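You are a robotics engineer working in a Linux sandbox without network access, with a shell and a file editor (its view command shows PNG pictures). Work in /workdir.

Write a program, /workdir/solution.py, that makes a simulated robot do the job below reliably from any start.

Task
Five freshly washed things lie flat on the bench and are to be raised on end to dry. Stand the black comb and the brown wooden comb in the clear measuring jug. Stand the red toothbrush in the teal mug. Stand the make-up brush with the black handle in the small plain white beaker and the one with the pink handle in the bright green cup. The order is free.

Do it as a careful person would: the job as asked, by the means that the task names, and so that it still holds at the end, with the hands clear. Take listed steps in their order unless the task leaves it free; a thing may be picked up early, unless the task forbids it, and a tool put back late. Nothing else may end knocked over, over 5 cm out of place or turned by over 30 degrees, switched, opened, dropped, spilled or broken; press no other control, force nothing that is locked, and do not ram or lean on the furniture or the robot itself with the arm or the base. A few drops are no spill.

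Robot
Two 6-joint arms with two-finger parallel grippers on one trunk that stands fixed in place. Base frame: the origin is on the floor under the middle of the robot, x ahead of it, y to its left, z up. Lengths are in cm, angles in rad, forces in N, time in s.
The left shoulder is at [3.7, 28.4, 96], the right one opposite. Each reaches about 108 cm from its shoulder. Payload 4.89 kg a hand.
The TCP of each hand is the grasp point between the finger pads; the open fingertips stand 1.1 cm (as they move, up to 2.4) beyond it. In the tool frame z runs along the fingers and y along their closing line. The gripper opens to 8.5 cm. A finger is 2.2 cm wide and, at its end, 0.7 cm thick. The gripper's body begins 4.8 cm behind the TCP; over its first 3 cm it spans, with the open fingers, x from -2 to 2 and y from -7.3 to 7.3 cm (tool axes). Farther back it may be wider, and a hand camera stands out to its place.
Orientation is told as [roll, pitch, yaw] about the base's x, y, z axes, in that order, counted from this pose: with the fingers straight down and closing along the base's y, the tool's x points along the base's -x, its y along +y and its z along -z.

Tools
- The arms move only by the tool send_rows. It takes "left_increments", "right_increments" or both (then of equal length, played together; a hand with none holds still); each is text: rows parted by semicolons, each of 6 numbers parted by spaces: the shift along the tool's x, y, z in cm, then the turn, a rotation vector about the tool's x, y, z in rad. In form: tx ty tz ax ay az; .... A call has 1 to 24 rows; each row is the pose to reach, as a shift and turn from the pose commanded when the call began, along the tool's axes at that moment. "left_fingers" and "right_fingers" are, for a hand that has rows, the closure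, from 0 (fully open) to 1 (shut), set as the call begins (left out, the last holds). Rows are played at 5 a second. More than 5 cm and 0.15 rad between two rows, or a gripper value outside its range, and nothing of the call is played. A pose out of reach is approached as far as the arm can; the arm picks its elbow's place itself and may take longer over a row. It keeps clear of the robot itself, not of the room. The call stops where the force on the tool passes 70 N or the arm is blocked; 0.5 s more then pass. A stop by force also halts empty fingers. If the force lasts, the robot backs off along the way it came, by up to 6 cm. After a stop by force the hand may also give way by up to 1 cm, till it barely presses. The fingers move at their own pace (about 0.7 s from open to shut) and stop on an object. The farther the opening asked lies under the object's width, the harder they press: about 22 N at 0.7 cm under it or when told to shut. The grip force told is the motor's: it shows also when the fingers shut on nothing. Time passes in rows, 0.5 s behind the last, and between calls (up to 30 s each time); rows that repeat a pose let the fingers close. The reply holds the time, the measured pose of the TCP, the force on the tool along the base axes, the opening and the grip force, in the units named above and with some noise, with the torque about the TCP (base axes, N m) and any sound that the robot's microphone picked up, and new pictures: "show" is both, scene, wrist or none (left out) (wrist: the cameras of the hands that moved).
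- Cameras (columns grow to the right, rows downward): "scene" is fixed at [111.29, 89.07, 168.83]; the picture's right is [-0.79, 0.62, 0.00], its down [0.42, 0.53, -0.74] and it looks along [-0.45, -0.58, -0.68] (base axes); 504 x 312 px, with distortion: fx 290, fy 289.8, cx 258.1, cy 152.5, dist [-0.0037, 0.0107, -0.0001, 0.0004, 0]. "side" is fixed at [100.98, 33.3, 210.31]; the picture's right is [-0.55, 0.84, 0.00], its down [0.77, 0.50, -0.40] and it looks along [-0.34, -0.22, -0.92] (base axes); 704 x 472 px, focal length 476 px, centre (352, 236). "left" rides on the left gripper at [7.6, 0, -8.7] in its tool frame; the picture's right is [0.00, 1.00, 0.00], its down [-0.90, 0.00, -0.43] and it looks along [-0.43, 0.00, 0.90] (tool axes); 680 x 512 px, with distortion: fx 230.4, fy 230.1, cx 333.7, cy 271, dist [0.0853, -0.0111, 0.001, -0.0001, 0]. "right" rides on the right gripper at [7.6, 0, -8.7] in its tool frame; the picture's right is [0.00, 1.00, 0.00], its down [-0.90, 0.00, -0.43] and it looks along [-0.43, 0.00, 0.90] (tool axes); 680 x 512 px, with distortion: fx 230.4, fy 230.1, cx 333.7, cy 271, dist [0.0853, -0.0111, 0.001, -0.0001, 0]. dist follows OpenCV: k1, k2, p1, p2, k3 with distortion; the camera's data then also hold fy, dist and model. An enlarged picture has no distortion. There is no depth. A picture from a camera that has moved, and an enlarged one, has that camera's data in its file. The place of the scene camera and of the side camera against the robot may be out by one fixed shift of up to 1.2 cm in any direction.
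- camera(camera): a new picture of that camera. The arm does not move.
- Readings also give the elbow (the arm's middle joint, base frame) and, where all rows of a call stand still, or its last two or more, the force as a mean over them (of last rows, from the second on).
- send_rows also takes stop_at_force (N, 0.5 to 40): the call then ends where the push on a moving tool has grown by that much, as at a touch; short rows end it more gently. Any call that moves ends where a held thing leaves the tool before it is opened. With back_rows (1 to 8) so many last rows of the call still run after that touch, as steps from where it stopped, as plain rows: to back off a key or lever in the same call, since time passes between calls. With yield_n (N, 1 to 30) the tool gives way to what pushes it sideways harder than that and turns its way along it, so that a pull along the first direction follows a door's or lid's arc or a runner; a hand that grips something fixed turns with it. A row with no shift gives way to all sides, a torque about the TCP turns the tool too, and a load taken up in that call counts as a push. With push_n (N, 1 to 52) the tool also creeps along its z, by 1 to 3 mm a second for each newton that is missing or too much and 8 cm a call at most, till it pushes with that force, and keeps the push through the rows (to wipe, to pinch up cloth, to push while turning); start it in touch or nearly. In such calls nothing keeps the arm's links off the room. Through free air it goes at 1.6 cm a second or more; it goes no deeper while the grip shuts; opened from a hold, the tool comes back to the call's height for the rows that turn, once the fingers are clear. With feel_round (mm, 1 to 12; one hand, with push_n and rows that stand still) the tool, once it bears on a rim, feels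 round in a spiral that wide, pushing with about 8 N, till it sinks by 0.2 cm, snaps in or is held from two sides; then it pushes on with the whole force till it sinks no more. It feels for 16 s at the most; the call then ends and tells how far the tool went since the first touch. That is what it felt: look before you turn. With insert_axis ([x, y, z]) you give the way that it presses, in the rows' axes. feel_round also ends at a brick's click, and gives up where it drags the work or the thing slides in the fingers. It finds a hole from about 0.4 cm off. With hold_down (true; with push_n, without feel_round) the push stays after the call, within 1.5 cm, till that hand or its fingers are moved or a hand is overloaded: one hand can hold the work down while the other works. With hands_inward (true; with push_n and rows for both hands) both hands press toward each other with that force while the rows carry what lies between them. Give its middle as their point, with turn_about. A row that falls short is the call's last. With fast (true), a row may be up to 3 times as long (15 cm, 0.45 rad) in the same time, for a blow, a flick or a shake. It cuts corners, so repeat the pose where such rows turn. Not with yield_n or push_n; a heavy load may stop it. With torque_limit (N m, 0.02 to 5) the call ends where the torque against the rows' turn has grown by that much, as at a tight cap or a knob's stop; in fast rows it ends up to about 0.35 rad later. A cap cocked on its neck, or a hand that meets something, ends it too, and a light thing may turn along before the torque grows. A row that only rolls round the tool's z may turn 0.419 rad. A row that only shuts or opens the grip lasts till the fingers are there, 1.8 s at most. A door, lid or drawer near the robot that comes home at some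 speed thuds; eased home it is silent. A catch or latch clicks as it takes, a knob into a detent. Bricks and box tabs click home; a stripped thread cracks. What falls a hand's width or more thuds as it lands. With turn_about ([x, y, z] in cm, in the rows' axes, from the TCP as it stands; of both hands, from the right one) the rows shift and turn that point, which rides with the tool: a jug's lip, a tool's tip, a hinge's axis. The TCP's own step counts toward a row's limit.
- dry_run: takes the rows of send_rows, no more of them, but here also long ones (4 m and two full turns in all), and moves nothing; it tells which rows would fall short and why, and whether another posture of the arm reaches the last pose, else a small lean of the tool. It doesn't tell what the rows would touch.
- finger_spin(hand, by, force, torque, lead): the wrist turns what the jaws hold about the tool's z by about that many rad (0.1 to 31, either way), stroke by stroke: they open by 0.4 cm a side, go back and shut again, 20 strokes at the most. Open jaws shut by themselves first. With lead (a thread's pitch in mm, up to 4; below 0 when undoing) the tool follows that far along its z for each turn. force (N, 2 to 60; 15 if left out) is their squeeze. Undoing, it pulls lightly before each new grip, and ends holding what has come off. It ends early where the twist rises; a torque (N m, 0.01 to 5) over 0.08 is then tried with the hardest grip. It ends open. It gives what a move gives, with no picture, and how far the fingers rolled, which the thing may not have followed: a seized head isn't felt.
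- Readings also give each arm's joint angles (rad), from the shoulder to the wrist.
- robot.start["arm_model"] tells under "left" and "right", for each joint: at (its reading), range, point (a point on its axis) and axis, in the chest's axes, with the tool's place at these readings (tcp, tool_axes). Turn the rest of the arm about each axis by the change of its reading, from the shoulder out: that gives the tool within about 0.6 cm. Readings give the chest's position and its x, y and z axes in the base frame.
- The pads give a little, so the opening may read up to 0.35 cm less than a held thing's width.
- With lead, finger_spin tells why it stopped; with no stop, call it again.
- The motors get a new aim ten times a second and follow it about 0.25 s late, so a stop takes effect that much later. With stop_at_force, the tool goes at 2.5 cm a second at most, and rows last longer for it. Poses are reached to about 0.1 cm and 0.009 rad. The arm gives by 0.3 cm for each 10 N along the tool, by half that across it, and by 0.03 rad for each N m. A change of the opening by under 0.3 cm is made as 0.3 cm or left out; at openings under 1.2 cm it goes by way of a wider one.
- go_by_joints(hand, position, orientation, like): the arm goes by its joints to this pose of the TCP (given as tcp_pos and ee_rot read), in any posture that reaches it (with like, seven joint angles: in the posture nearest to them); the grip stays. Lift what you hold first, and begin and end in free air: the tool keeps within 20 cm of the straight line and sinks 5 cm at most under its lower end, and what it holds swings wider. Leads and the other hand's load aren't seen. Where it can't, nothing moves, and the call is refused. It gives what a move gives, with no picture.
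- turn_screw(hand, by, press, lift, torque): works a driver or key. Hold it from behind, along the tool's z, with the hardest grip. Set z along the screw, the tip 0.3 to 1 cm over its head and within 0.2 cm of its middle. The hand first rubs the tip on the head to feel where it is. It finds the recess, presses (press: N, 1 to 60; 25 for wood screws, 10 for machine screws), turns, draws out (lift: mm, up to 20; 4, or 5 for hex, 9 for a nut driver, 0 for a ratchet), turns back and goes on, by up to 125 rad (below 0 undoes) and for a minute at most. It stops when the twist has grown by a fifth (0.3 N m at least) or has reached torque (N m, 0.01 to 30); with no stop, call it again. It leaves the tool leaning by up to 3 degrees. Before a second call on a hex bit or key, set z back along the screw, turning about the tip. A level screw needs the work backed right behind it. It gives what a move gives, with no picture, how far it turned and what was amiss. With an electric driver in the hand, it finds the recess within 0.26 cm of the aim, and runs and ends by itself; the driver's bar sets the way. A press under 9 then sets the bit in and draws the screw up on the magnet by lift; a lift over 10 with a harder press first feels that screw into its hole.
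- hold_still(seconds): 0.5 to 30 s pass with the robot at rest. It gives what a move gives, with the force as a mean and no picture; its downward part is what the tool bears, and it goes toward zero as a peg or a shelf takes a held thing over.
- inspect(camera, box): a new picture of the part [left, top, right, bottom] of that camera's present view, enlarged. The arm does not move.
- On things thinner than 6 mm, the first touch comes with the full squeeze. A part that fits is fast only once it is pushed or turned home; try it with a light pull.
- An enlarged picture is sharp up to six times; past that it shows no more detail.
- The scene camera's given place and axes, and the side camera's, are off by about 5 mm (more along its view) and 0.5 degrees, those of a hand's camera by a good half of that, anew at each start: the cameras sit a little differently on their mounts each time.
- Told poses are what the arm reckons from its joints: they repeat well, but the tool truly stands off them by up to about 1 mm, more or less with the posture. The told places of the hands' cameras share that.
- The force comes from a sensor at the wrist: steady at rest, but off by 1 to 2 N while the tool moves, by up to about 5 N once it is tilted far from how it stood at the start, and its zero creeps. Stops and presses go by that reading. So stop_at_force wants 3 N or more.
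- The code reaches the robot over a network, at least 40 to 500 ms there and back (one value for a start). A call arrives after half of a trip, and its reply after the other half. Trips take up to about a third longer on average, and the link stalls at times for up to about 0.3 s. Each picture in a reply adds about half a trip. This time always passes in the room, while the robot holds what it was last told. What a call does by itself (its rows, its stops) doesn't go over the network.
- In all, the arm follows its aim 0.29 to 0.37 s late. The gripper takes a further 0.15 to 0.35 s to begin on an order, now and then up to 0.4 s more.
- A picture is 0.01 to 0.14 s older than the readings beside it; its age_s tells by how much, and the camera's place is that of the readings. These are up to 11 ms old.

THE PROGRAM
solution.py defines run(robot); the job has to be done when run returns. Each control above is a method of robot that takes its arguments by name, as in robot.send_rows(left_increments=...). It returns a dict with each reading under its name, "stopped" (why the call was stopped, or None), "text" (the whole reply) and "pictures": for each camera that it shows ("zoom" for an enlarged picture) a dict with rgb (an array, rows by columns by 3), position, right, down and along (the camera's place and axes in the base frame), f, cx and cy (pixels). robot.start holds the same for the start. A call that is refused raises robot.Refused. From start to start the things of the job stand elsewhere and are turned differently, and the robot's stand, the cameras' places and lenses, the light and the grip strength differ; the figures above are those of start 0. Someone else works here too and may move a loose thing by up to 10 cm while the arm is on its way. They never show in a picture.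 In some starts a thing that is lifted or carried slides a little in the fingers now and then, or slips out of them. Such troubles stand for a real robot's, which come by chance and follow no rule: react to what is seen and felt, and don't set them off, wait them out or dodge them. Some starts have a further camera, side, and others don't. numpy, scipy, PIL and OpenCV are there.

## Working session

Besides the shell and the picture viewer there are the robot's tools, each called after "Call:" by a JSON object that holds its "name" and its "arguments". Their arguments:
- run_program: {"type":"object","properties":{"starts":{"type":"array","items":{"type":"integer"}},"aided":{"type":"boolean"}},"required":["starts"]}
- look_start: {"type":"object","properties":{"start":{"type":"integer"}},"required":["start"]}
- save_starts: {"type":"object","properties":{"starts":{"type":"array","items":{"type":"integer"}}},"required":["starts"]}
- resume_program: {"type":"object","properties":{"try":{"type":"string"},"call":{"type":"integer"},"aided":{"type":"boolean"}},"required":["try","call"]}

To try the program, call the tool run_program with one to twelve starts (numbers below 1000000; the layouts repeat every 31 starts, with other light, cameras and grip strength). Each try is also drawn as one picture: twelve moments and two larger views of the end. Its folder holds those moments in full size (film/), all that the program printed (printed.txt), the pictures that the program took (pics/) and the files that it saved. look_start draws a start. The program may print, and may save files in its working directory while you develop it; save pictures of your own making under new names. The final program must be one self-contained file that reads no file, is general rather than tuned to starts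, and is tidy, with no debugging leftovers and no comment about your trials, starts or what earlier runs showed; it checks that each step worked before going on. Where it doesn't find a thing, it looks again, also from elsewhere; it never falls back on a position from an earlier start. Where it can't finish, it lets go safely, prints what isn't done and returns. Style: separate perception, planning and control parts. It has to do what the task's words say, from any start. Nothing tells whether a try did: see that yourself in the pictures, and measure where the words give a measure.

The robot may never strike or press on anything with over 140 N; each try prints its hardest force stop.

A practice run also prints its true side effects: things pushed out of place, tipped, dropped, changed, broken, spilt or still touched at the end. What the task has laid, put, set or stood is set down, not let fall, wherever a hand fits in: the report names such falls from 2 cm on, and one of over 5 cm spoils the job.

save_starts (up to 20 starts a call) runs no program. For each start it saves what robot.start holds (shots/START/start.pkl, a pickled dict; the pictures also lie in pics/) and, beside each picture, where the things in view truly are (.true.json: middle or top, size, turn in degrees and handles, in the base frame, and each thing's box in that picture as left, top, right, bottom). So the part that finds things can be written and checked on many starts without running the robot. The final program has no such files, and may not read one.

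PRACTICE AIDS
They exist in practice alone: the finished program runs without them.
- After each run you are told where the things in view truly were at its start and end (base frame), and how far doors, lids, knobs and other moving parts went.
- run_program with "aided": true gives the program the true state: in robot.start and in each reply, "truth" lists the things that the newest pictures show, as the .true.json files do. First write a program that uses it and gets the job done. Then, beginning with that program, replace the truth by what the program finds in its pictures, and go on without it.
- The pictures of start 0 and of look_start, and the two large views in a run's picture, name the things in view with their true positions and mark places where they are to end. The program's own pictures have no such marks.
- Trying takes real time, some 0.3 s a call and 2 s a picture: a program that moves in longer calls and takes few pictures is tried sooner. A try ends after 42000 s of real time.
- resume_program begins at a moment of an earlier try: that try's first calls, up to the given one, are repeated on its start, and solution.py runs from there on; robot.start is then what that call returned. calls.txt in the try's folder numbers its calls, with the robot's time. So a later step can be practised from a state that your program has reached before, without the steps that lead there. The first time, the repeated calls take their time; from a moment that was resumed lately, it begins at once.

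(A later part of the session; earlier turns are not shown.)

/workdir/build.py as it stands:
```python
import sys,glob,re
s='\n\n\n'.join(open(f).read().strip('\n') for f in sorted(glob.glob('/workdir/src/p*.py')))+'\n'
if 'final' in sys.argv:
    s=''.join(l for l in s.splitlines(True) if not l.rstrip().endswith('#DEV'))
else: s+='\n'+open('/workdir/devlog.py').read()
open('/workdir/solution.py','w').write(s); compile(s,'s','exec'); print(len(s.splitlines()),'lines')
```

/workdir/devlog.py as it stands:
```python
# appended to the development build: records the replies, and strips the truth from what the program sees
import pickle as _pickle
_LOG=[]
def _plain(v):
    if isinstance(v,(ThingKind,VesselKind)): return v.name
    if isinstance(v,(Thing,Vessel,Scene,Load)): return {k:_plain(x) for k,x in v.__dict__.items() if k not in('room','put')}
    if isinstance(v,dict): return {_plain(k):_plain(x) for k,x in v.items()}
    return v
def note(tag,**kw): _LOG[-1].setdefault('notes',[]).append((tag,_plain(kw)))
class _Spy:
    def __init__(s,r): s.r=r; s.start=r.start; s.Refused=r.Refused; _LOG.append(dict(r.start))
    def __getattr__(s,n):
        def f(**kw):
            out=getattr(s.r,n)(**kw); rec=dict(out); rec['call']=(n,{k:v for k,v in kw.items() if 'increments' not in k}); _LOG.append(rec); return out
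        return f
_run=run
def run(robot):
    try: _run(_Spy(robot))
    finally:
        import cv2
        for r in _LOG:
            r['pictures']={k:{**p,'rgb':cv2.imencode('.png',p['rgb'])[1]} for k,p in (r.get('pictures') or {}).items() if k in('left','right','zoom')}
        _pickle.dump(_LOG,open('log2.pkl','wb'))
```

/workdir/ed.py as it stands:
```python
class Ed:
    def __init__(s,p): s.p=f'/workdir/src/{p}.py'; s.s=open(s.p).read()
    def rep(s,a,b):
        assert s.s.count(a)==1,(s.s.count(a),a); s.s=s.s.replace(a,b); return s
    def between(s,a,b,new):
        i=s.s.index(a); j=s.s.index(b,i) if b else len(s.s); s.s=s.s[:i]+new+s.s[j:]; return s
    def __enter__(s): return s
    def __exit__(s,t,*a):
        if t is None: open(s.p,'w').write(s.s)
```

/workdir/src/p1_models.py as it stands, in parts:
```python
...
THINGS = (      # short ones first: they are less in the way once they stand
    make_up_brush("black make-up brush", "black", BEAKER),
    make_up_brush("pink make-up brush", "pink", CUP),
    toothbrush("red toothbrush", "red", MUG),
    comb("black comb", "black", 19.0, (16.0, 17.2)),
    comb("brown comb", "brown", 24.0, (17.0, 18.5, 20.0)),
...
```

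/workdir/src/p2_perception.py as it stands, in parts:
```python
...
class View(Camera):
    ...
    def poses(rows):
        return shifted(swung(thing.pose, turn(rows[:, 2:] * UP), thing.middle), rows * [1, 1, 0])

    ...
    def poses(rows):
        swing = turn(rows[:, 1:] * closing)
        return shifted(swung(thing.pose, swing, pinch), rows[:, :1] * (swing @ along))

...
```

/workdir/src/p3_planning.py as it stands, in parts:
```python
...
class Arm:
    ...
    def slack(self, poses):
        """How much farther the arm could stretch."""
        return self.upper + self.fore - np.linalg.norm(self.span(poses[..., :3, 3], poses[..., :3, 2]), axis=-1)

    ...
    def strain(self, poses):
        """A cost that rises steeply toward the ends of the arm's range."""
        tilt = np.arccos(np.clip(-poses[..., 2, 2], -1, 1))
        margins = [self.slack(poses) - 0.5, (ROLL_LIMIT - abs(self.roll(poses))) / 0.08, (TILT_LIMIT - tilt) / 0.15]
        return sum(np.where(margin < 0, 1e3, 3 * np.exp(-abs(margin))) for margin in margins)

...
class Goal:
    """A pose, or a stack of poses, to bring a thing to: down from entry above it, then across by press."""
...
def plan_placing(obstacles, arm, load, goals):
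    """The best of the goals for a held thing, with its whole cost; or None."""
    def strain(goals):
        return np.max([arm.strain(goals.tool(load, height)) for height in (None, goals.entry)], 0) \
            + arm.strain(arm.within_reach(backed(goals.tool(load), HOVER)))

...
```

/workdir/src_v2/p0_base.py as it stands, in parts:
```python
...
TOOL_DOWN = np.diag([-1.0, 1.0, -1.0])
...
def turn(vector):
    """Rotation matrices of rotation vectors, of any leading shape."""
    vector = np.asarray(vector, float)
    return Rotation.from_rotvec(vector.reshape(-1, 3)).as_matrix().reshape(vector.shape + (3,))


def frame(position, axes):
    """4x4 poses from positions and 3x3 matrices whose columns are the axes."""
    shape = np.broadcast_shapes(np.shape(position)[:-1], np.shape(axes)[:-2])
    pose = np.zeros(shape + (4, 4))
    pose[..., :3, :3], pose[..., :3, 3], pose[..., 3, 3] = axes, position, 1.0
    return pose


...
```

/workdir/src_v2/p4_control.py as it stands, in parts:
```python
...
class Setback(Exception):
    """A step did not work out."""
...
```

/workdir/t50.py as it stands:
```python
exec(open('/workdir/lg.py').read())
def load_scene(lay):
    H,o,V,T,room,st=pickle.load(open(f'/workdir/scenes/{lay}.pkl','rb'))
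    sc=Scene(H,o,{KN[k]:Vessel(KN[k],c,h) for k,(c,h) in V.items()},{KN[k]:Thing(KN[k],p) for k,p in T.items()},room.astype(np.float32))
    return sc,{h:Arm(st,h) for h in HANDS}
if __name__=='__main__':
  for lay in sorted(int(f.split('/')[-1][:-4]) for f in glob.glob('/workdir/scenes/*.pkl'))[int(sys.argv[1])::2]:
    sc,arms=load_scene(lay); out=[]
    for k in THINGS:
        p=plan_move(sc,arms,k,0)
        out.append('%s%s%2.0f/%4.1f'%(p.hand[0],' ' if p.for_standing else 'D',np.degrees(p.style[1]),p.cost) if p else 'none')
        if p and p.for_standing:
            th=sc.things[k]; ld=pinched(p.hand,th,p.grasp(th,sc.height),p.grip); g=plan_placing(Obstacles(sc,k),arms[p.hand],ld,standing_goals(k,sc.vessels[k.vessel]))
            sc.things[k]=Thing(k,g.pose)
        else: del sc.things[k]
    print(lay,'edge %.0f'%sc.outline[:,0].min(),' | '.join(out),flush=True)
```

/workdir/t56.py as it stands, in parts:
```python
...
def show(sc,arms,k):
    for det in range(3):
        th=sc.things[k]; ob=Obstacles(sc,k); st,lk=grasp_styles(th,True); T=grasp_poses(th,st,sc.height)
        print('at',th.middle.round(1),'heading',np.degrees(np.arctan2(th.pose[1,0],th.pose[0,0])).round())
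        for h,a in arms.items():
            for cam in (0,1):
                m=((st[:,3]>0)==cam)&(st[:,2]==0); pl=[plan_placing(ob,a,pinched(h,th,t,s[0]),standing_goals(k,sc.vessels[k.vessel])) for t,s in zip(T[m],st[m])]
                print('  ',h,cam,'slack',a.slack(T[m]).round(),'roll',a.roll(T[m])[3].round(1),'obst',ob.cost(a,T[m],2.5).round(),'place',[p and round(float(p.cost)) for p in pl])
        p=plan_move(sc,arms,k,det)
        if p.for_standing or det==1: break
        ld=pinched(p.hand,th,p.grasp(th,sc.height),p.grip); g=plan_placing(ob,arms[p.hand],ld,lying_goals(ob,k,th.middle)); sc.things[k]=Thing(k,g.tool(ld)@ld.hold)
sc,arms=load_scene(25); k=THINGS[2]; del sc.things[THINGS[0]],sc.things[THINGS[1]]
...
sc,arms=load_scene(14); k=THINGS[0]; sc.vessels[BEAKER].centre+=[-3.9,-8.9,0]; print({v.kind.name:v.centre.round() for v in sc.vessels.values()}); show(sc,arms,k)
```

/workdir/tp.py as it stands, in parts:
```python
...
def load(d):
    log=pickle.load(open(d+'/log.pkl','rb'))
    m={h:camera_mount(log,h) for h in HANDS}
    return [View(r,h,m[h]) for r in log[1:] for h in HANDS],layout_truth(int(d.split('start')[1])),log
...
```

```bash
cd /workdir && cat > e14.py <<'EOF'
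from ed import Ed
with Ed('p3_planning') as e:
    e.rep('''HOPELESS = 40.0             # a plan that costs more than this is not carried out
''','''AWKWARD = 16.0              # a plan that costs more than this is put off
HOPELESS = 40.0             # a plan that costs more than this is not carried out
BEST_LEAN = 0.48            # of the fingers over the head of a thing that is to be stood up
''')
    e.rep('''def lying_goals(obstacles, kind, place):
    """Ways to lay a thing flat near a place, away from the bench's edge and with room round its head for a hand."""''',
'''def lying_goals(obstacles, arms, kind, place):
    """Ways to lay a thing flat near a place, away from the bench's edge and handy for standing it up next."""''')
    e.rep('''    return Goal(poses[good], np.zeros((good.sum(), 3)), cost, 3.0)''',
'''    grasps = poses[good] @ frame([head, 0, 1], turn([0, BEST_LEAN, 0]) @ TOOL_DOWN)
    mouth = frame(scene.vessels[kind.vessel].mouth, TOOL_DOWN)
    cost += np.min([arm.strain(grasps) + max(-arm.slack(mouth) - 8, 0) for arm in arms.values()], 0).clip(0, 12)
    return Goal(poses[good], np.zeros((good.sum(), 3)), cost, 3.0)''')
    e.rep('((lean - 0.48) / 0.3)','((lean - BEST_LEAN) / 0.3)')
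    e.rep('lying_goals(obstacles, kind, thing.middle), False)','lying_goals(obstacles, arms, kind, thing.middle), False)')
with Ed('p5_job') as e:
    e.rep('''        goal = plan_placing(obstacles, self.arms[hand], load, lying_goals(obstacles, load.kind, self.places[load.kind]))
''','''        goals = lying_goals(obstacles, self.arms, load.kind, self.places[load.kind])
        goal = plan_placing(obstacles, self.arms[hand], load, goals)
''')
    e.rep('''            if not plan:
                raise Setback("no hand can get at it")''','''            if not plan or (plan.cost > AWKWARD and self.tries[kind] <= TRIES_IN_A_ROW):
                raise Setback("no hand can get at it well")''')
    e.rep('''MOST_TRIES = 6              # for each thing
''','''MOST_TRIES = 8              # for each thing
TRIES_IN_A_ROW = 2          # after so many the other things have their turn
''')
    e.rep('''        self.strayed = set()    # vessels that were noticed away from their places
''','''        self.strayed = set()    # vessels that were noticed away from their places
        self.tries = dict.fromkeys(THINGS, 0)
''')
    e.rep('tries, surveyed = dict.fromkeys(THINGS, 0), False','tries, surveyed = self.tries, False')
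    e.rep('key=lambda kind: tries[kind] // 2)','key=lambda kind: tries[kind] // TRIES_IN_A_ROW)')
EOF
cp -r src src_v2b && python3 e14.py && sed -i 's/lying_goals(ob,k,/lying_goals(ob,arms,k,/' t55.py t56.py && python3 build.py && cat lg.py && (python3 t50.py 0 > a.txt 2>&1 & python3 t50.py 1 > b.txt 2>&1; wait; sort -n a.txt b.txt)
```

```text
2018 lines
import pickle,glob,cv2,numpy as np,sys,time
from mont import mont
for f in('p0_base','p1_models','p2_perception','p3_planning'): exec(open(f'/workdir/src/{f}.py').read())
KN={k.name:k for k in THINGS+VESSELS}
def logof(d):
    log=pickle.load(open(d+'/log2.pkl','rb'))
    for r in log:
        for p in r['pictures'].values(): p['rgb']=cv2.imdecode(p['rgb'],cv2.IMREAD_COLOR)
    return log
def notes(log,*tags): return [(r,t,n) for r in log for t,n in r.get('notes',[]) if not tags or t in tags]
def mounts(log):
    return {h:camera_mount([r for r in log if h in r['pictures'] and r[h+'_grip_width']>8.4][:6],h) for h in HANDS}
def thing_of(d): return Thing(**{**d,'kind':KN[d['kind']]})
def vessel_of(d):
    d=dict(d)
    if 'handle' in d: h=d.pop('handle'); d['handles']=(h,) if 'jug' in d['kind'] else ()
    return Vessel(**{**d,'kind':KN[d['kind']]})
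def tves(x): return Vessel(TV[x['name']],np.r_[x['top'][:2],86.0],(np.radians(x['yaw']),) if 'jug' in x['name'] else ())
def true_thing(r,kind,near=None):
    nm={'comb':'comb','brush':'make-up brush','toothbrush':'toothbrush'}[kind.name.split()[-1]]
    c=[x for x in r.get('truth',[]) if x['name']==nm and 'size' in x and abs(x['size'][0]-kind.length)<1.5]
    if near is not None: c.sort(key=lambda x:np.linalg.norm(x['centre']-near))
    return c[0] if c else None
def load_of(d): return Load(**{**d,'kind':KN[d['kind']]})
def tpose(x,kind):
    yaw=np.radians(x['yaw'])+(np.pi if kind.flat else 0); t=np.radians(x.get('tilt',0))
    return x['centre'],yaw,t
def draw(img,view,th,col,s=1,off=(0,0)):
    x=np.linspace(0,th.kind.length,30); lo,hi=th.kind.edges(x)
    rows=np.c_[np.r_[x,x[::-1]],np.r_[np.ones(30),-np.ones(30)],np.zeros(60),np.zeros(60)]
    P=pattern_points(th.kind,rows,th.pose[None],view.eye)[0]; u,v=view.pixels(P)
    cv2.polylines(img,[np.round(np.c_[(u+.5-off[0])*s-.5,(v+.5-off[1])*s-.5]).astype(np.int32)],True,col,1,cv2.LINE_AA)
def crop(r,h,view,pt,half=90,s=3,masked=True):
    rgb=r['pictures'][h]['rgb'].copy()
    if masked: rgb[view.open<128]=(rgb[view.open<128]*0.7+[0,0,70]).astype(np.uint8)
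    u,v=view.pixels(pt[None]); u=int(np.clip(u[0],half,680-half)); v=int(np.clip(v[0],half,512-half))
    return cv2.resize(rgb[v-half:v+half,u-half:u+half],None,fx=s,fy=s,interpolation=cv2.INTER_CUBIC),(u-half,v-half)
def views_of(r,m,arms,hands=HANDS):
    vs=[View(r,h,m[h]) for h in hands]
    for v,h in zip(vs,hands):
        o=HANDS[1-HANDS.index(h)]; v.mask(body_spheres(arms[o],tool_pose(r,o),r[o+'_grip_width']),0.2)
    return vs
def true_axis(x,kind):
    yaw=np.radians(x['yaw'])+(np.pi if kind.flat else 0); t=np.radians(x.get('tilt',0))
    return heading(yaw)*np.cos(t)+UP*np.sin(t)
def foot_err(th,x):
    if not x: return -1
    a=true_axis(x,th.kind); b=a*[-1,-1,1]
    return min(np.linalg.norm(th.point(0)-(np.array(x['centre'])-q*th.kind.length/2)) for q in ((a,b) if th.kind.flat else (a,)))
def sheet(ims,cols=4,out='v.png'):
    rows=[np.hstack(ims[j:j+cols]+[ims[0]*0]*(cols-len(ims[j:j+cols]))) for j in range(0,len(ims),cols)]
    cv2.imwrite(out,np.vstack(rows)[...,::-1])
TV={'bench jug':JUG,'rinse beaker':BEAKER,'tooth mug':MUG,'soda cup':CUP}
def first_survey(d):
    """views of the first sweep, true vessels"""
    if glob.glob(d+'/log2.pkl'): log=logof(d)
    else: log=pickle.load(open(d+'/log.pkl','rb'))
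    m=mounts(log); sw=[i for i,r in enumerate(log) if len(r['pictures'])==2 and i][:5]
    if 'truth' not in log[0]:
        lay=int(d.split('start')[1])%31; tr=[x for f in glob.glob(f'/workdir/shots/{lay}/pics/*.true.json') for x in (lambda j:j if isinstance(j,list) else j.get('things',[]))(__import__('json').load(open(f)))]
    else: tr=[x for r in log[:sw[-1]+1] for x in r['truth']]
    ves={TV[x['name']]:tves(x) for x in tr if 'top' in x and x['name'] in TV}
    return [View(log[j],h,m[h]) for j in sw for h in HANDS],ves,[(log[j],h) for j in sw for h in HANDS]
def scene_of(d):
    s=Scene(d['height'],d['outline'],{KN[k]:vessel_of(v) for k,v in d['vessels'].items()},{KN[k]:thing_of(v) for k,v in d['things'].items()}); s.room=np.full((2,2,2),9.); return s
0 edge 58 r 36/ 9.3 | r 28/ 5.0 | r 36/ 3.1 | l 36/ 2.6 | l 20/11.2
1 edge 63 r 28/ 9.5 | r 28/ 5.2 | r 28/ 3.5 | l 36/ 2.9 | l 36/ 2.4
2 edge 58 r 36/ 8.7 | r 28/ 4.8 | r 36/ 3.1 | l 20/ 5.6 | l 36/ 3.2
3 edge 53 r 28/11.5 | r 36/ 4.8 | r 36/ 3.1 | l 36/ 3.4 | l 36/ 2.3
4 edge 58 r 28/11.4 | r 28/ 5.1 | r 36/ 3.1 | l 36/ 2.6 | l 36/ 2.3
5 edge 58 r 36/ 8.8 | r 28/ 4.6 | r 36/ 3.1 | l 36/ 2.6 | l 20/ 5.4
6 edge 58 r 36/ 9.0 | r 36/ 4.5 | r 44/ 4.3 | l 20/ 6.2 | l 36/ 2.8
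7 edge 53 r 36/ 8.4 | r 36/ 4.5 | r 36/ 5.6 | l 28/ 4.5 | l 36/ 2.4
8 edge 58 r 28/ 9.3 | r 28/ 5.0 | r 36/ 3.1 | l 36/ 2.6 | l 28/ 3.6
9 edge 63 rD15/ 5.2 | r 28/ 9.2 | r 36/ 3.1 | l 36/ 2.9 | l 36/ 2.9
10 edge 54 r 36/ 8.8 | r 28/ 4.8 | r 36/ 3.1 | l 36/ 2.7 | l 36/ 2.5
11 edge 53 r 36/ 8.7 | r 36/ 4.5 | r 36/ 3.2 | l 28/ 3.5 | r 36/ 2.5
12 edge 54 r 36/ 9.1 | r 28/ 4.6 | r 36/ 3.1 | l 36/ 2.7 | l 36/ 2.3
13 edge 63 rD15/ 4.0 | r 28/ 4.8 | r 36/ 3.1 | l 36/ 2.6 | l 28/ 4.4
14 edge 63 rD15/ 7.5 | r 28/ 5.8 | r 20/ 5.1 | l 36/ 2.6 | l 28/ 2.5
15 edge 53 r 36/ 8.6 | r 28/ 4.6 | r 28/ 3.6 | l 28/ 3.6 | l 28/ 2.5
17 edge 58 r 28/10.1 | r 28/ 4.6 | r 36/ 3.1 | l 20/ 6.4 | l 36/ 3.8
18 edge 54 r 36/ 8.7 | r 36/ 4.3 | r 20/ 6.4 | lD 0/ 3.2 | l 28/ 2.3
19 edge 53 r 36/ 8.7 | r 36/ 4.5 | r 36/ 3.3 | l 28/ 3.8 | l 36/ 2.3
23 edge 58 r 36/ 8.9 | r 28/ 4.8 | r 28/ 3.4 | l 36/ 2.8 | l 36/ 3.0
24 edge 63 r 36/ 8.6 | r 28/ 5.0 | r 28/ 3.6 | lD15/ 2.0 | l 28/ 2.3
25 edge 63 r 36/ 9.2 | r 28/ 5.4 | r 28/ 3.8 | l 36/ 2.8 | l 36/ 2.5
26 edge 63 rD 0/ 6.1 | r 36/ 6.3 | r 36/ 5.6 | l 36/ 2.7 | l 28/ 3.2
27 edge 58 r 36/ 8.8 | r 28/ 4.6 | r 36/ 3.1 | lD-15/ 2.5 | l 28/ 2.3
28 edge 63 r 36/ 8.5 | r 28/ 5.0 | r 36/ 3.1 | l 36/ 2.9 | l 36/ 2.8
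29 edge 54 r 36/ 8.6 | r 28/ 5.0 | r 28/ 4.7 | l 20/10.3 | l 20/ 7.4
30 edge 58 r 36/ 8.6 | r 36/ 4.2 | r 36/ 5.6 | l 36/ 3.2 | l 36/ 2.9
```

```bash
cd /workdir && (python3 t55.py 0 420 > a.txt 2>&1 & python3 t55.py 1 420 > b.txt 2>&1; wait; cat a.txt b.txt)
```

```text
12 black ma thing [6.7 0.5] at [ 88. -16.] rD29 ! (17) r5
10 black ma thing [ 6.8 -3.4] at [88. -9.] r37
1 black ma thing [6.8 0.8] at [ 98. -10.] rD35 ! (8) r6
12 black ma thing [1.6 4.6] at [ 83. -11.] r17
5 black ma thing [ 7.4 -0.9] at [ 94. -17.] rD39 ! (12) r5
12 black ma thing [ 6.9 -3.1] at [ 88. -19.] rD27 ! (17) r5
28 black ma thing [ 7.9 -6. ] at [ 99. -17.] r20
19 black ma thing [ 6.9 -3.9] at [ 88. -15.] r26
cases 1099 detours 110
23 black ma thing [ 7.2 -5.2] at [ 93. -21.] rD15 ! (13) r5
11 black ma thing [6.8 1.6] at [ 88. -10.] r35
cases 1164 detours 119
```

```bash
cd /workdir && python3 build.py
```

```text
2018 lines
```

Call:
{"name": "run_program", "arguments": {"starts": [1006,164,168,173,179,181,182], "aided": true}}

```text
start 1006: the program ran to its end; ended at 558 s after 189 calls; force stops 0; side effects: none; picture: runs/024_start1006/film.png
truly, at the start (base frame, cm): toothbrush middle [80.6, -48.3, 86.7], turned -42.0 degrees; tooth mug top [78.2, -31.8, 86.5], turned -49.0 degrees; comb middle [79.1, 66.8, 86.2], turned -13.0 degrees; bench jug top [75.5, 14.0, 86.4], turned 153.0 degrees; comb middle [69.0, 41.9, 86.2], turned -90.0 degrees; make-up brush middle [91.3, -6.0, 87.0], turned -86.0 degrees; rinse beaker top [73.3, -1.5, 86.5], turned -172.0 degrees; make-up brush middle [96.2, -6.0, 87.0], turned -95.0 degrees; soda cup top [82.5, -12.1, 86.5], turned -124.0 degrees; bench jug middle [74.2, 14.6, 93.2], turned 153.0 degrees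; rinsing beaker middle [73.3, -1.5, 90.0], turned -172.0 degrees; tooth mug middle [78.2, -31.8, 91.0], turned -49.0 degrees; weighing cup middle [82.5, -12.1, 89.8], turned -124.0 degrees
truly, at the end (base frame, cm): toothbrush middle [80.4, -31.3, 95.4], turned 15.0 degrees; tooth mug top [78.2, -31.8, 86.5], turned -49.0 degrees; comb middle [78.4, 17.0, 95.7], turned -138.0 degrees; bench jug top [75.6, 14.0, 86.4], turned 154.0 degrees; comb middle [75.7, 9.2, 98.2], turned 88.0 degrees; make-up brush middle [75.0, -0.6, 93.9], turned 31.0 degrees; rinse beaker top [73.3, -1.5, 86.5], turned -172.0 degrees; make-up brush middle [84.9, -10.6, 93.9], turned 32.0 degrees; soda cup top [82.5, -12.1, 86.5], turned -124.0 degrees
truly, parts that move: ultraviolet steriliser box start button slides from 0 (shut) to 3 (open) mm: -0 at the start, -0 to -0 on the way, -0 at the end; brush washer switch slides from 0 (shut) to 18 (open) mm: 0 at the start, 0 to 0 on the way, 0 at the end; brush washer pad turns from 0 (shut) to 360 (open) degrees: 0 at the start, 0 to 0 on the way, 0 at the end; electric toothbrush power button slides from 0 (shut) to 3 (open) mm: -0 at the start, -0 to -0 on the way, -0 at the end; ultraviolet steriliser box lid turns from 0 (shut) to 100 (open) degrees: -0 at the start, -0 to -0 on the way, -0 at the end; straightener arm turns from 0 (shut) to 9 (open) degrees: 9 at the start, 9 to 9 on the way, 9 at the end; roller heater switch slides from 0 (shut) to 18 (open) mm: 0 at the start, 0 to 0 on the way, 0 at the end; wax warmer dial turns from 0 (shut) to 180 (open) degrees: 0 at the start, 0 to 0 on the way, 0 at the end
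survey 86.5 [0.51, 0.63, 0.68, 0.41] [('black m', 0.71, 0), ('pink ma', 0.79, 0), ('red too', 0.88, 0), ('black c', 0.79, 0), ('brown c', 0.89, 0)]
  probe [ 87. -44.] 86.11
  plan black make-up brush right [4.5  0.26 0.1  0.  ] False 8
  sight 0.51 0.6
black m t-0.03 t-0.00 h0.57 0.8 v0.67 0.2 v0.60 0.1 st 0.59
pink ma t-0.03 h0.87 0.4 v0.78 0.1 v0.76 0.1 st 0.64
red too t-0.01 h0.73 0.3 v0.71 0.1 v0.72 0.2 st 0.33
black c t-0.08 h0.87 0.2 v0.28 0.1 v0.29 0.1 st 0.75
brown c t-0.05 h0.67 0.2 v0.43 0.2 v0.46 0.2 st 0.76
survey 86.11 [0.54, 0.56, 0.46, 0.34] [('black m', 0.54, 1), ('pink ma', 0.48, 1), ('red too', 0.75, 1), ('black c', 0.59, 1), ('brown c', 0.64, 1)]
All five things are seen standing in their vessels.

start 164: the program ran to its end; ended at 689 s after 253 calls; force stops 0; side effects: none; picture: runs/024_start164/film.png
truly, at the start (base frame, cm): toothbrush middle [72.3, -66.2, 86.7], turned 106.0 degrees; tooth mug top [84.4, -43.9, 86.5], turned -93.0 degrees; comb middle [80.0, 40.0, 86.2], turned -90.0 degrees; bench jug top [79.8, 18.1, 86.4], turned -94.0 degrees; comb middle [72.3, 48.2, 86.2], turned -106.0 degrees; make-up brush middle [91.3, -11.0, 87.0], turned -86.0 degrees; rinse beaker top [73.0, -4.8, 86.5], turned 128.0 degrees; make-up brush middle [96.2, -11.0, 87.0], turned -95.0 degrees; soda cup top [84.0, -16.7, 86.5], turned 4.0 degrees; tooth mug middle [84.4, -43.9, 91.0], turned -93.0 degrees; weighing cup middle [84.0, -16.7, 89.8], turned 4.0 degrees; rinsing beaker middle [73.0, -4.8, 90.0], turned 128.0 degrees; bench jug middle [79.7, 16.6, 93.2], turned -94.0 degrees; heated roller middle [95.0, -34.9, 89.0], turned -90.0 degrees; heated roller middle [95.0, -24.5, 89.0], turned -90.0 degrees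; heated roller middle [96.2, -29.7, 89.0], turned -90.0 degrees
truly, at the end (base frame, cm): toothbrush middle [86.7, -43.9, 95.5], turned 0.0 degrees; tooth mug top [84.4, -43.9, 86.5], turned -93.0 degrees; comb middle [83.9, 16.9, 95.8], turned 165.0 degrees; bench jug top [79.8, 18.1, 86.4], turned -94.0 degrees; comb middle [79.7, 13.4, 98.2], turned 89.0 degrees; make-up brush middle [74.7, -4.0, 93.9], turned 31.0 degrees; rinse beaker top [73.0, -4.8, 86.5], turned 128.0 degrees; make-up brush middle [86.9, -15.9, 93.9], turned 14.0 degrees; soda cup top [84.3, -16.6, 86.5], turned 3.0 degrees
truly, parts that move: ultraviolet steriliser box start button slides from 0 (shut) to 3 (open) mm: -0 at the start, -0 to -0 on the way, -0 at the end; brush washer pad turns from 0 (shut) to 360 (open) degrees: 0 at the start, 0 to 0 on the way, 0 at the end; brush washer switch slides from 0 (shut) to 18 (open) mm: 0 at the start, 0 to 0 on the way, 0 at the end; electric toothbrush power button slides from 0 (shut) to 3 (open) mm: -0 at the start, -0 to -0 on the way, -0 at the end; ultraviolet steriliser box lid turns from 0 (shut) to 100 (open) degrees: -0 at the start, -0 to -0 on the way, -0 at the end; wax warmer dial turns from 0 (shut) to 180 (open) degrees: 0 at the start, 0 to 0 on the way, 0 at the end; straightener arm turns from 0 (shut) to 9 (open) degrees: 9 at the start, 9 to 9 on the way, 9 at the end; ultrasonic cleaner start button slides from 0 (shut) to 3 (open) mm: -0 at the start, -0 to -0 on the way, -0 at the end
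survey 86.5 [0.57, 0.64, 0.62, 0.4] [('black m', 0.68, 0), ('pink ma', 0.74, 0), ('red too', 0.83, 0), ('black c', 0.72, 0), ('brown c', 0.91, 0)]
  probe [ 69. -41.] 86.04
  plan black make-up brush right [3.   0.26 0.1  0.  ] False 5
  sight 0.54 0.2
black m t+0.01 t+0.00 h0.63 0.5 v0.64 0.1 v0.59 0.1 st 0.65
pink ma t+0.02 h0.81 0.9 v0.76 0.1 v0.78 0.1 st 0.60
  watcher 10.0
red too t-0.01 h0.77 0.4 v0.75 0.1 v0.75 0.1 st 0.49
black c t-0.03
Setback: it slipped out of the fingers. Looking at the bench again.
survey 86.04 [0.59, 0.59, 0.52, 0.37] [('black m', 0.54, 1), ('pink ma', 0.49, 1), ('red too', 0.6, 1), ('black c', 0.71, 0), ('brown c', 0.82, 0)]
black c t-0.00 h0.82 2.1 h0.73 0.1 v0.37 0.1 v0.37 0.2 st 0.59
brown c t+0.01
Setback: it slipped out of the fingers. Looking at the bench again.
survey 86.04 [0.61, 0.59, 0.52, 0.32] [('black m', 0.54, 1), ('pink ma', 0.48, 1), ('red too', 0.62, 1), ('black c', 0.57, 1), ('brown c', 0.81, 0)]
brown c t+0.01 h0.91 1.3 h0.90 0.1 v0.38 0.2 v0.41 0.2 st 0.71
survey 86.04 [0.62, 0.59, 0.51, 0.28] [('black m', 0.54, 1), ('pink ma', 0.5, 1), ('red too', 0.6, 1), ('black c', 0.53, 1), ('brown c', 0.54, 1)]
All five things are seen standing in their vessels.

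start 168: the program ran to its end; ended at 495 s after 189 calls; force stops 0; side effects: none; picture: runs/024_start168/film.png
truly, at the start (base frame, cm): toothbrush middle [80.7, -61.3, 86.7], turned -170.0 degrees; comb middle [77.3, 49.1, 86.2], turned -31.0 degrees; bench jug top [80.4, 15.9, 86.4], turned -96.0 degrees; comb middle [68.4, 13.6, 86.2], turned 95.0 degrees; make-up brush middle [91.3, -16.0, 87.0], turned -86.0 degrees; rinse beaker top [78.7, -2.1, 86.5], turned -108.0 degrees; make-up brush middle [96.2, -16.0, 87.0], turned -95.0 degrees; soda cup top [81.3, -23.9, 86.5], turned 43.0 degrees; bench jug middle [80.3, 14.4, 93.2], turned -96.0 degrees; tooth mug middle [68.9, -44.8, 91.0], turned 149.0 degrees; rinsing beaker middle [78.7, -2.1, 90.0], turned -108.0 degrees; ultraviolet steriliser box start button middle [92.8, 15.9, 91.2], slid to -0.0 (shut 0.0, open 0.3); ultraviolet steriliser box lid middle [94.9, 29.0, 91.7], turned to -0.0 degrees (shut 0.0, open 100.0); ultraviolet steriliser box middle [95.0, 26.6, 88.5], turned -90.0 degrees; weighing cup middle [81.3, -23.9, 89.8], turned 43.0 degrees; brush washer pad middle [97.0, 3.0, 89.3], turned to 0.0 degrees (shut 0.0, open 360.0)
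truly, at the end (base frame, cm): toothbrush middle [71.1, -45.4, 95.4], turned -18.0 degrees; comb middle [84.6, 14.8, 95.8], turned 166.0 degrees; bench jug top [80.4, 15.9, 86.4], turned -96.0 degrees; comb middle [80.7, 13.6, 96.4], turned 92.0 degrees; make-up brush middle [80.3, -1.2, 93.9], turned 34.0 degrees; rinse beaker top [78.7, -2.1, 86.5], turned -108.0 degrees; make-up brush middle [84.0, -23.0, 93.9], turned 10.0 degrees; soda cup top [81.3, -23.9, 86.5], turned 43.0 degrees; tooth mug middle [68.9, -44.8, 91.0], turned 149.0 degrees
truly, parts that move: ultraviolet steriliser box start button slides from 0 (shut) to 3 (open) mm: -0 at the start, -0 to -0 on the way, -0 at the end; ultraviolet steriliser box lid turns from 0 (shut) to 100 (open) degrees: -0 at the start, -0 to -0 on the way, -0 at the end; brush washer pad turns from 0 (shut) to 360 (open) degrees: 0 at the start, 0 to 0 on the way, 0 at the end; brush washer switch slides from 0 (shut) to 18 (open) mm: 0 at the start, 0 to 0 on the way, 0 at the end; nail lamp timer button slides from 0 (shut) to 3 (open) mm: -0 at the start, -0 to -0 on the way, -0 at the end; roller heater switch slides from 0 (shut) to 18 (open) mm: 0 at the start, 0 to 0 on the way, 0 at the end; wax warmer dial turns from 0 (shut) to 180 (open) degrees: 0 at the start, 0 to 0 on the way, 0 at the end; straightener arm turns from 0 (shut) to 9 (open) degrees: 9 at the start, 9 to 9 on the way, 9 at the end
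survey 86.5 [0.58, 0.64, 0.64, 0.39] [('black m', 0.74, 0), ('pink ma', 0.81, 0), ('red too', 0.83, 0), ('black c', 0.68, 0), ('brown c', 0.87, 0)]
  probe [ 87. -47.] 86.02
  plan black make-up brush right [6.   0.26 0.1  0.  ] False 4
  sight 0.65 0.2
black m t-0.00 t-0.02 h0.64 0.3 v0.73 0.1 v0.63 0.1 st 0.61
pink ma t-0.01 h0.87 0.5 v0.78 0.2 v0.78 0.1 st 0.69
red too t+0.02 h0.72 0.4 v0.77 0.1 v0.77 0.1 st 0.53
black c t+0.01 h0.87 0.0 v0.39 0.3 v0.40 0.3 st 0.69
  watcher 13.5
brown c t+0.03 h0.00 0.0 v0.30 0.1 v0.35 0.1 st 0.49
survey 86.02 [0.57, 0.61, 0.48, 0.37] [('black m', 0.62, 1), ('pink ma', 0.51, 1), ('red too', 0.73, 1), ('black c', 0.5, 1), ('brown c', 0.71, 1)]
All five things are seen standing in their vessels.

start 173: the program ran to its end; ended at 565 s after 197 calls; force stops 0; side effects: none; picture: runs/024_start173/film.png
truly, at the start (base frame, cm): toothbrush middle [68.9, -28.9, 86.7], turned 136.0 degrees; comb middle [56.9, 30.2, 86.2], turned 104.0 degrees; bench jug top [69.0, 15.0, 86.4], turned 90.0 degrees; comb middle [58.6, 58.8, 86.2], turned 106.0 degrees; make-up brush middle [81.3, -11.0, 87.0], turned -86.0 degrees; rinse beaker top [56.1, 3.4, 86.5], turned -20.0 degrees; make-up brush middle [86.2, -11.0, 87.0], turned -95.0 degrees; soda cup top [59.3, -15.4, 86.5], turned 9.0 degrees; weighing cup middle [59.3, -15.4, 89.8], turned 9.0 degrees; tooth mug middle [61.6, -42.1, 91.0], turned -117.0 degrees; bench jug middle [69.0, 16.4, 93.2], turned 90.0 degrees; rinsing beaker middle [56.1, 3.4, 90.0], turned -20.0 degrees; heated roller middle [85.0, -24.5, 89.0], turned -90.0 degrees; heated roller middle [86.2, -29.7, 89.0], turned -90.0 degrees; heated roller middle [85.0, -34.9, 89.0], turned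 -90.0 degrees; heated roller middle [86.2, -40.1, 89.0], turned -90.0 degrees
truly, at the end (base frame, cm): toothbrush middle [63.7, -42.9, 95.4], turned -14.0 degrees; tooth mug top [61.6, -42.1, 86.5], turned -117.0 degrees; comb middle [73.2, 15.3, 95.8], turned -176.0 degrees; bench jug top [69.0, 15.0, 86.4], turned 90.0 degrees; comb middle [68.1, 9.8, 98.1], turned 78.0 degrees; make-up brush middle [57.9, 4.4, 93.9], turned 31.0 degrees; rinse beaker top [56.3, 3.5, 86.5], turned -20.0 degrees; make-up brush middle [62.1, -14.8, 93.9], turned 10.0 degrees; soda cup top [59.4, -15.4, 86.5], turned 9.0 degrees; tooth mug middle [61.6, -42.1, 91.0], turned -117.0 degrees; toothbrush head middle [88.8, -78.0, 104.9], turned -90.0 degrees; gel nail swatch middle [82.0, 53.8, 86.5], turned -96.0 degrees
truly, parts that move: ultraviolet steriliser box start button slides from 0 (shut) to 3 (open) mm: -0 at the start, -0 to -0 on the way, -0 at the end; electric toothbrush power button slides from 0 (shut) to 3 (open) mm: -0 at the start, -0 to -0 on the way, -0 at the end; brush washer pad turns from 0 (shut) to 360 (open) degrees: 0 at the start, 0 to 0 on the way, 0 at the end; brush washer switch slides from 0 (shut) to 18 (open) mm: 0 at the start, 0 to 0 on the way, 0 at the end; ultraviolet steriliser box lid turns from 0 (shut) to 100 (open) degrees: -0 at the start, -0 to -0 on the way, -0 at the end; nail lamp timer button slides from 0 (shut) to 3 (open) mm: -0 at the start, -0 to -0 on the way, -0 at the end; wax warmer dial turns from 0 (shut) to 180 (open) degrees: 0 at the start, 0 to 0 on the way, 0 at the end; roller heater lid turns from 0 (shut) to 100 (open) degrees: -0 at the start, -0 to -0 on the way, -0 at the end
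survey 86.0 [0.76, 0.73, 0.51, 0.51] [('black m', 0.72, 0), ('pink ma', 0.79, 0), ('red too', 0.83, 0), ('black c', 0.74, 0), ('brown c', 0.92, 0)]
  probe [ 78. -50.] 86.02
black m t-0.03 h0.73 1.0 v0.72 0.1 v0.72 0.2 st 0.67
pink ma t+0.01 h0.87 0.5 v0.80 0.1 v0.83 0.1 st 0.62
  watcher 11.9
red too t+0.01 h0.74 0.2 v0.70 0.2 v0.75 0.2 st 0.44
  plan black comb left [7.5  0.26 0.   0.  ] False 3
black c t-0.02
Setback: it slipped out of the fingers. Looking at the bench again.
survey 86.02 [0.71, 0.62, 0.39, 0.53] [('black m', 0.49, 1), ('pink ma', 0.39, 1), ('red too', 0.76, 1), ('black c', 0.78, 0), ('brown c', 0.92, 0)]
black c t-0.04 h0.63 0.1 v0.41 0.3 v0.34 0.4 st 0.62
brown c t-0.05 h0.93 0.1 v0.32 0.1 v0.33 0.2 st 0.42
survey 86.02 [0.71, 0.64, 0.41, 0.44] [('black m', 0.53, 1), ('pink ma', 0.4, 1), ('red too', 0.78, 1), ('black c', 0.42, 1), ('brown c', 0.43, 1)]
All five things are seen standing in their vessels.

start 179: the program ran to its end; ended at 574 s after 192 calls; force stops 0; side effects: none; picture: runs/024_start179/film.png
truly, at the start (base frame, cm): toothbrush middle [75.7, -48.7, 86.7], turned 20.0 degrees; tooth mug top [69.6, -32.0, 86.5], turned 130.0 degrees; comb middle [82.3, 47.7, 86.2], turned 118.0 degrees; bench jug top [79.0, 15.0, 86.4], turned 90.0 degrees; comb middle [69.0, 38.0, 86.2], turned -90.0 degrees; make-up brush middle [91.3, -11.0, 87.0], turned -86.0 degrees; rinse beaker top [65.9, 3.8, 86.5], turned -82.0 degrees; make-up brush middle [96.2, -11.0, 87.0], turned -95.0 degrees; soda cup top [69.6, -12.5, 86.5], turned 39.0 degrees; rinsing beaker middle [65.9, 3.8, 90.0], turned -82.0 degrees; bench jug middle [79.0, 16.4, 93.2], turned 90.0 degrees; tooth mug middle [69.6, -32.0, 91.0], turned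 130.0 degrees; weighing cup middle [69.6, -12.5, 89.8], turned 39.0 degrees; ultraviolet steriliser box start button middle [92.8, 20.9, 91.2], slid to -0.0 (shut 0.0, open 0.3); ultraviolet steriliser box lid middle [94.9, 34.0, 91.7], turned to -0.0 degrees (shut 0.0, open 100.0); ultraviolet steriliser box middle [95.0, 31.6, 88.5], turned -90.0 degrees
truly, at the end (base frame, cm): toothbrush middle [71.9, -32.2, 95.5], turned 0.0 degrees; tooth mug top [69.6, -32.0, 86.5], turned 130.0 degrees; comb middle [83.7, 15.0, 95.9], turned -180.0 degrees; bench jug top [79.1, 15.0, 86.4], turned 90.0 degrees; comb middle [79.4, 12.4, 96.3], turned 96.0 degrees; make-up brush middle [67.2, 5.2, 93.9], turned 46.0 degrees; rinse beaker top [65.9, 3.8, 86.5], turned -82.0 degrees; make-up brush middle [72.3, -11.8, 93.9], turned 6.0 degrees; soda cup top [69.6, -12.5, 86.5], turned 39.0 degrees; tooth mug middle [69.6, -32.0, 91.0], turned 130.0 degrees
truly, parts that move: ultraviolet steriliser box start button slides from 0 (shut) to 3 (open) mm: -0 at the start, -0 to -0 on the way, -0 at the end; ultraviolet steriliser box lid turns from 0 (shut) to 100 (open) degrees: -0 at the start, -0 to -0 on the way, -0 at the end; brush washer pad turns from 0 (shut) to 360 (open) degrees: 0 at the start, 0 to 0 on the way, 0 at the end; brush washer switch slides from 0 (shut) to 18 (open) mm: 0 at the start, 0 to 0 on the way, 0 at the end; electric toothbrush power button slides from 0 (shut) to 3 (open) mm: -0 at the start, -0 to -0 on the way, -0 at the end; straightener arm turns from 0 (shut) to 9 (open) degrees: 9 at the start, 9 to 9 on the way, 9 at the end; roller heater switch slides from 0 (shut) to 18 (open) mm: 0 at the start, 0 to 0 on the way, 0 at the end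; wax warmer dial turns from 0 (shut) to 180 (open) degrees: 0 at the start, 0 to 0 on the way, 0 at the end
survey 85.75 [0.63, 0.72, 0.58, 0.45] [('black m', 0.71, 0), ('pink ma', 0.81, 0), ('red too', 0.77, 0), ('black c', 0.76, 0), ('brown c', 0.9, 0)]
  probe [ 90. -47.] 86.05
black m t-0.08 h0.70 0.8 v0.70 0.0 v0.70 0.1 st 0.69
pink ma t-0.02 h0.91 0.4 v0.78 0.0 v0.81 0.1 st 0.66
red too t-0.01 h0.69 0.5 v0.81 0.1 v0.81 0.1 st 0.51
  plan black comb left [7.5  0.26 0.   0.  ] False 2
black c t-0.03 t-0.03 h0.67 0.2 v0.34 0.0 v0.39 0.1 st 0.51
brown c t-0.03 h0.86 1.4 h0.85 0.0 v0.32 0.0 v0.35 0.1 st 0.64
survey 86.05 [0.64, 0.7, 0.59, 0.4] [('black m', 0.46, 1), ('pink ma', 0.5, 1), ('red too', 0.67, 1), ('black c', 0.4, 1), ('brown c', 0.61, 1)]
All five things are seen standing in their vessels.

start 181: the program ran to its end; ended at 639 s after 202 calls; force stops 0; side effects: none; picture: runs/024_start181/film.png
truly, at the start (base frame, cm): toothbrush middle [71.3, -51.2, 86.7], turned 163.0 degrees; tooth mug top [83.9, -15.0, 86.5], turned 169.0 degrees; comb middle [78.0, 42.2, 86.2], turned 62.0 degrees; bench jug top [81.7, 16.2, 86.4], turned -96.0 degrees; comb middle [65.5, 38.7, 86.2], turned -80.0 degrees; make-up brush middle [91.3, -11.0, 87.0], turned -86.0 degrees; rinse beaker top [79.0, -1.8, 86.5], turned -17.0 degrees; make-up brush middle [96.2, -11.0, 87.0], turned -95.0 degrees; soda cup top [80.0, -27.9, 86.5], turned 82.0 degrees; bench jug middle [81.5, 14.7, 93.2], turned -96.0 degrees; weighing cup middle [80.0, -27.9, 89.8], turned 82.0 degrees; tooth mug middle [83.9, -15.0, 91.0], turned 169.0 degrees; rinsing beaker middle [79.0, -1.8, 90.0], turned -17.0 degrees
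truly, at the end (base frame, cm): toothbrush middle [85.5, -16.7, 95.5], turned -46.0 degrees; tooth mug top [83.9, -15.0, 86.5], turned 169.0 degrees; comb middle [85.8, 15.1, 95.8], turned 167.0 degrees; bench jug top [81.7, 16.2, 86.4], turned -96.0 degrees; comb middle [81.6, 11.6, 98.1], turned 90.0 degrees; make-up brush middle [80.7, -1.1, 93.9], turned 34.0 degrees; rinse beaker top [79.0, -1.8, 86.5], turned -17.0 degrees; make-up brush middle [82.7, -27.4, 93.9], turned 10.0 degrees; soda cup top [80.0, -27.9, 86.5], turned 82.0 degrees
truly, parts that move: ultraviolet steriliser box start button slides from 0 (shut) to 3 (open) mm: -0 at the start, -0 to -0 on the way, -0 at the end; brush washer pad turns from 0 (shut) to 360 (open) degrees: 0 at the start, 0 to 0 on the way, 0 at the end; brush washer switch slides from 0 (shut) to 18 (open) mm: 0 at the start, 0 to 0 on the way, 0 at the end; electric toothbrush power button slides from 0 (shut) to 3 (open) mm: -0 at the start, -0 to -0 on the way, -0 at the end; ultraviolet steriliser box lid turns from 0 (shut) to 100 (open) degrees: -0 at the start, -0 to -0 on the way, -0 at the end; straightener arm turns from 0 (shut) to 9 (open) degrees: 9 at the start, 9 to 9 on the way, 9 at the end; roller heater switch slides from 0 (shut) to 18 (open) mm: 0 at the start, 0 to 0 on the way, 0 at the end; wax warmer dial turns from 0 (shut) to 180 (open) degrees: 0 at the start, 0 to 0 on the way, 0 at the end
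survey 86.25 [0.59, 0.7, 0.64, 0.43] [('black m', 0.64, 0), ('pink ma', 0.75, 0), ('red too', 0.64, 0), ('black c', 0.71, 0), ('brown c', 0.92, 0)]
  probe [ 69. -41.] 86.02
  plan black make-up brush right [4.5 0.  0.1 0. ] False 6
black m t-0.06 t-0.04 h0.73 0.4 v0.68 0.1 v0.63 0.3 st 0.64
pink ma t-0.04 h0.85 0.2 v0.79 0.2 v0.78 0.2 st 0.67
  watcher 10.9
red too t-0.00 h0.78 0.9 v0.69 0.5 v0.68 0.4 st 0.74
black c t+0.08 h0.61 0.2 v0.38 0.3 v0.33 0.3 st 0.35
  sight 0.65 4.5
  sight 0.99 4.7
brown c t+0.09 h0.92 0.3 v0.34 0.4 v0.34 0.4 st 0.75
survey 86.02 [0.54, 0.59, 0.51, 0.37] [('black m', 0.6, 1), ('pink ma', 0.53, 1), ('red too', 0.55, 1), ('black c', 0.46, 1), ('brown c', 0.58, 1)]
All five things are seen standing in their vessels.

start 182: the program ran to its end; ended at 1049 s after 378 calls; force stops 0; side effects: none; picture: runs/024_start182/film.png
truly, at the start (base frame, cm): toothbrush middle [64.3, -59.7, 86.7], turned 95.0 degrees; tooth mug top [67.5, -26.4, 86.5], turned 74.0 degrees; comb middle [76.0, 42.5, 86.2], turned 126.0 degrees; bench jug top [69.9, 13.5, 86.4], turned 93.0 degrees; comb middle [64.0, 38.0, 86.2], turned -90.0 degrees; make-up brush middle [86.3, -11.0, 87.0], turned -86.0 degrees; rinse beaker top [64.1, -3.7, 86.5], turned 126.0 degrees; make-up brush middle [91.2, -11.0, 87.0], turned -95.0 degrees; soda cup top [77.0, -6.7, 86.5], turned 100.0 degrees; bench jug middle [69.8, 14.9, 93.2], turned 93.0 degrees; tooth mug middle [67.5, -26.4, 91.0], turned 74.0 degrees; rinsing beaker middle [64.1, -3.7, 90.0], turned 126.0 degrees; weighing cup middle [77.0, -6.7, 89.8], turned 100.0 degrees; ultraviolet steriliser box start button middle [87.8, 20.9, 91.2], slid to -0.0 (shut 0.0, open 0.3);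 heated roller middle [90.0, -24.5, 89.0], turned -90.0 degrees; heated roller middle [90.0, -34.9, 89.0], turned -90.0 degrees
truly, at the end (base frame, cm): toothbrush middle [69.8, -27.2, 95.4], turned 0.0 degrees; tooth mug top [67.5, -26.4, 86.5], turned 74.0 degrees; comb middle [70.8, 13.3, 94.5], turned 174.0 degrees; bench jug top [70.1, 13.3, 86.4], turned 94.0 degrees; comb middle [72.7, 12.9, 96.6], turned -175.0 degrees; make-up brush middle [65.8, -2.9, 93.9], turned 29.0 degrees; rinse beaker top [64.1, -3.7, 86.5], turned 127.0 degrees; make-up brush middle [77.0, -4.0, 93.9], turned 87.0 degrees; soda cup top [77.0, -6.7, 86.5], turned 100.0 degrees
truly, parts that move: ultraviolet steriliser box start button slides from 0 (shut) to 3 (open) mm: -0 at the start, -0 to -0 on the way, -0 at the end; electric toothbrush power button slides from 0 (shut) to 3 (open) mm: -0 at the start, -0 to -0 on the way, -0 at the end; brush washer pad turns from 0 (shut) to 360 (open) degrees: 0 at the start, 0 to 0 on the way, 0 at the end; brush washer switch slides from 0 (shut) to 18 (open) mm: 0 at the start, 0 to 0 on the way, 0 at the end; ultraviolet steriliser box lid turns from 0 (shut) to 100 (open) degrees: -0 at the start, -0 to -0 on the way, -0 at the end; roller heater switch slides from 0 (shut) to 18 (open) mm: 0 at the start, 0 to 0 on the way, 0 at the end; wax warmer dial turns from 0 (shut) to 180 (open) degrees: 0 at the start, 0 to 0 on the way, 0 at the end; straightener arm turns from 0 (shut) to 9 (open) degrees: 9 at the start, 9 to 9 on the way, 9 at the end
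survey 86.25 [0.61, 0.66, 0.67, 0.53] [('black m', 0.69, 0), ('pink ma', 0.74, 0), ('red too', 0.92, 0), ('black c', 0.76, 0), ('brown c', 0.91, 0)]
  probe [ 75. -41.] 86.03
black m t-0.06 h0.73 0.5 v0.67 0.0 v0.66 0.1 st 0.66
pink ma t-0.04 h0.82 0.2 v0.71 0.1 v0.65 0.2 st 0.54
red too t+0.01
Setback: it slipped out of the fingers. Looking at the bench again.
survey 86.03 [0.65, 0.57, 0.55, 0.54] [('black m', 0.58, 1), ('pink ma', 0.46, 1), ('red too', 0.58, 0), ('black c', 0.77, 0), ('brown c', 0.89, 0)]
  fallen red toothbrush (0.6474581645056577, array([ 73.6, -40.1,  86.5]), array([0.81, 0.59, 0.  ]))
  sight 0.69 0.3
red too t-0.01
Setback: it slipped out of the fingers. Looking at the bench again.
survey 86.03 [0.65, 0.56, 0.56, 0.52] [('black m', 0.57, 1), ('pink ma', 0.46, 1), ('red too', 0.56, 0), ('black c', 0.77, 0), ('brown c', 0.89, 0)]
  fallen red toothbrush (0.6514102096375813, array([ 73.7, -40.1,  86.5]), array([0.84, 0.55, 0.  ]))
  plan black comb left [7.5  0.26 0.   0.  ] False 2
black c t-0.00
Setback: it slipped out of the fingers. Looking at the bench again.
survey 86.03 [0.64, 0.54, 0.53, 0.53] [('black m', 0.58, 1), ('pink ma', 0.47, 1), ('red too', 0.57, 0), ('black c', 0.74, 0), ('brown c', 0.89, 0)]
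  fallen red toothbrush (0.652494757117522, array([ 73.7, -40.1,  86.5]), array([0.84, 0.55, 0.  ]))
black c t+0.01
Setback: it slipped out of the fingers. Looking at the bench again.
survey 86.03 [0.64, 0.55, 0.55, 0.52] [('black m', 0.58, 1), ('pink ma', 0.46, 1), ('red too', 0.57, 0), ('black c', 0.74, 0), ('brown c', 0.88, 0)]
  fallen red toothbrush (0.6433450245327664, array([ 73.7, -40.1,  86.5]), array([0.84, 0.55, 0.  ]))
brown c t+0.01
Setback: it slipped out of the fingers. Looking at the bench again.
survey 86.03 [0.65, 0.56, 0.55, 0.52] [('black m', 0.59, 1), ('pink ma', 0.48, 1), ('red too', 0.57, 0), ('black c', 0.74, 0), ('brown c', 0.88, 0)]
  fallen red toothbrush (0.6322487976267464, array([ 73.7, -40.1,  86.5]), array([0.84, 0.55, 0.  ]))
brown c t+0.00 h0.78 1.5 h0.73 0.0 v0.42 0.1 v0.31 0.1 st 0.76
  sight 0.68 0.1
red too t-0.02 h0.60 0.3 v0.78 0.2 v0.78 0.2 st 0.41
black c t+0.02 h0.82 0.8 v0.34 0.2 v0.33 0.2 st 0.43
survey 86.03 [0.59, 0.56, 0.54, 0.41] [('black m', 0.57, 1), ('pink ma', 0.47, 1), ('red too', 0.66, 1), ('black c', 0.61, 1)]
  fallen brown comb (0.6112761797742561, array([72.6, 12.7, 96.6]), array([0.54, 0.03, 0.84]))
All five things are seen standing in their vessels.
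```

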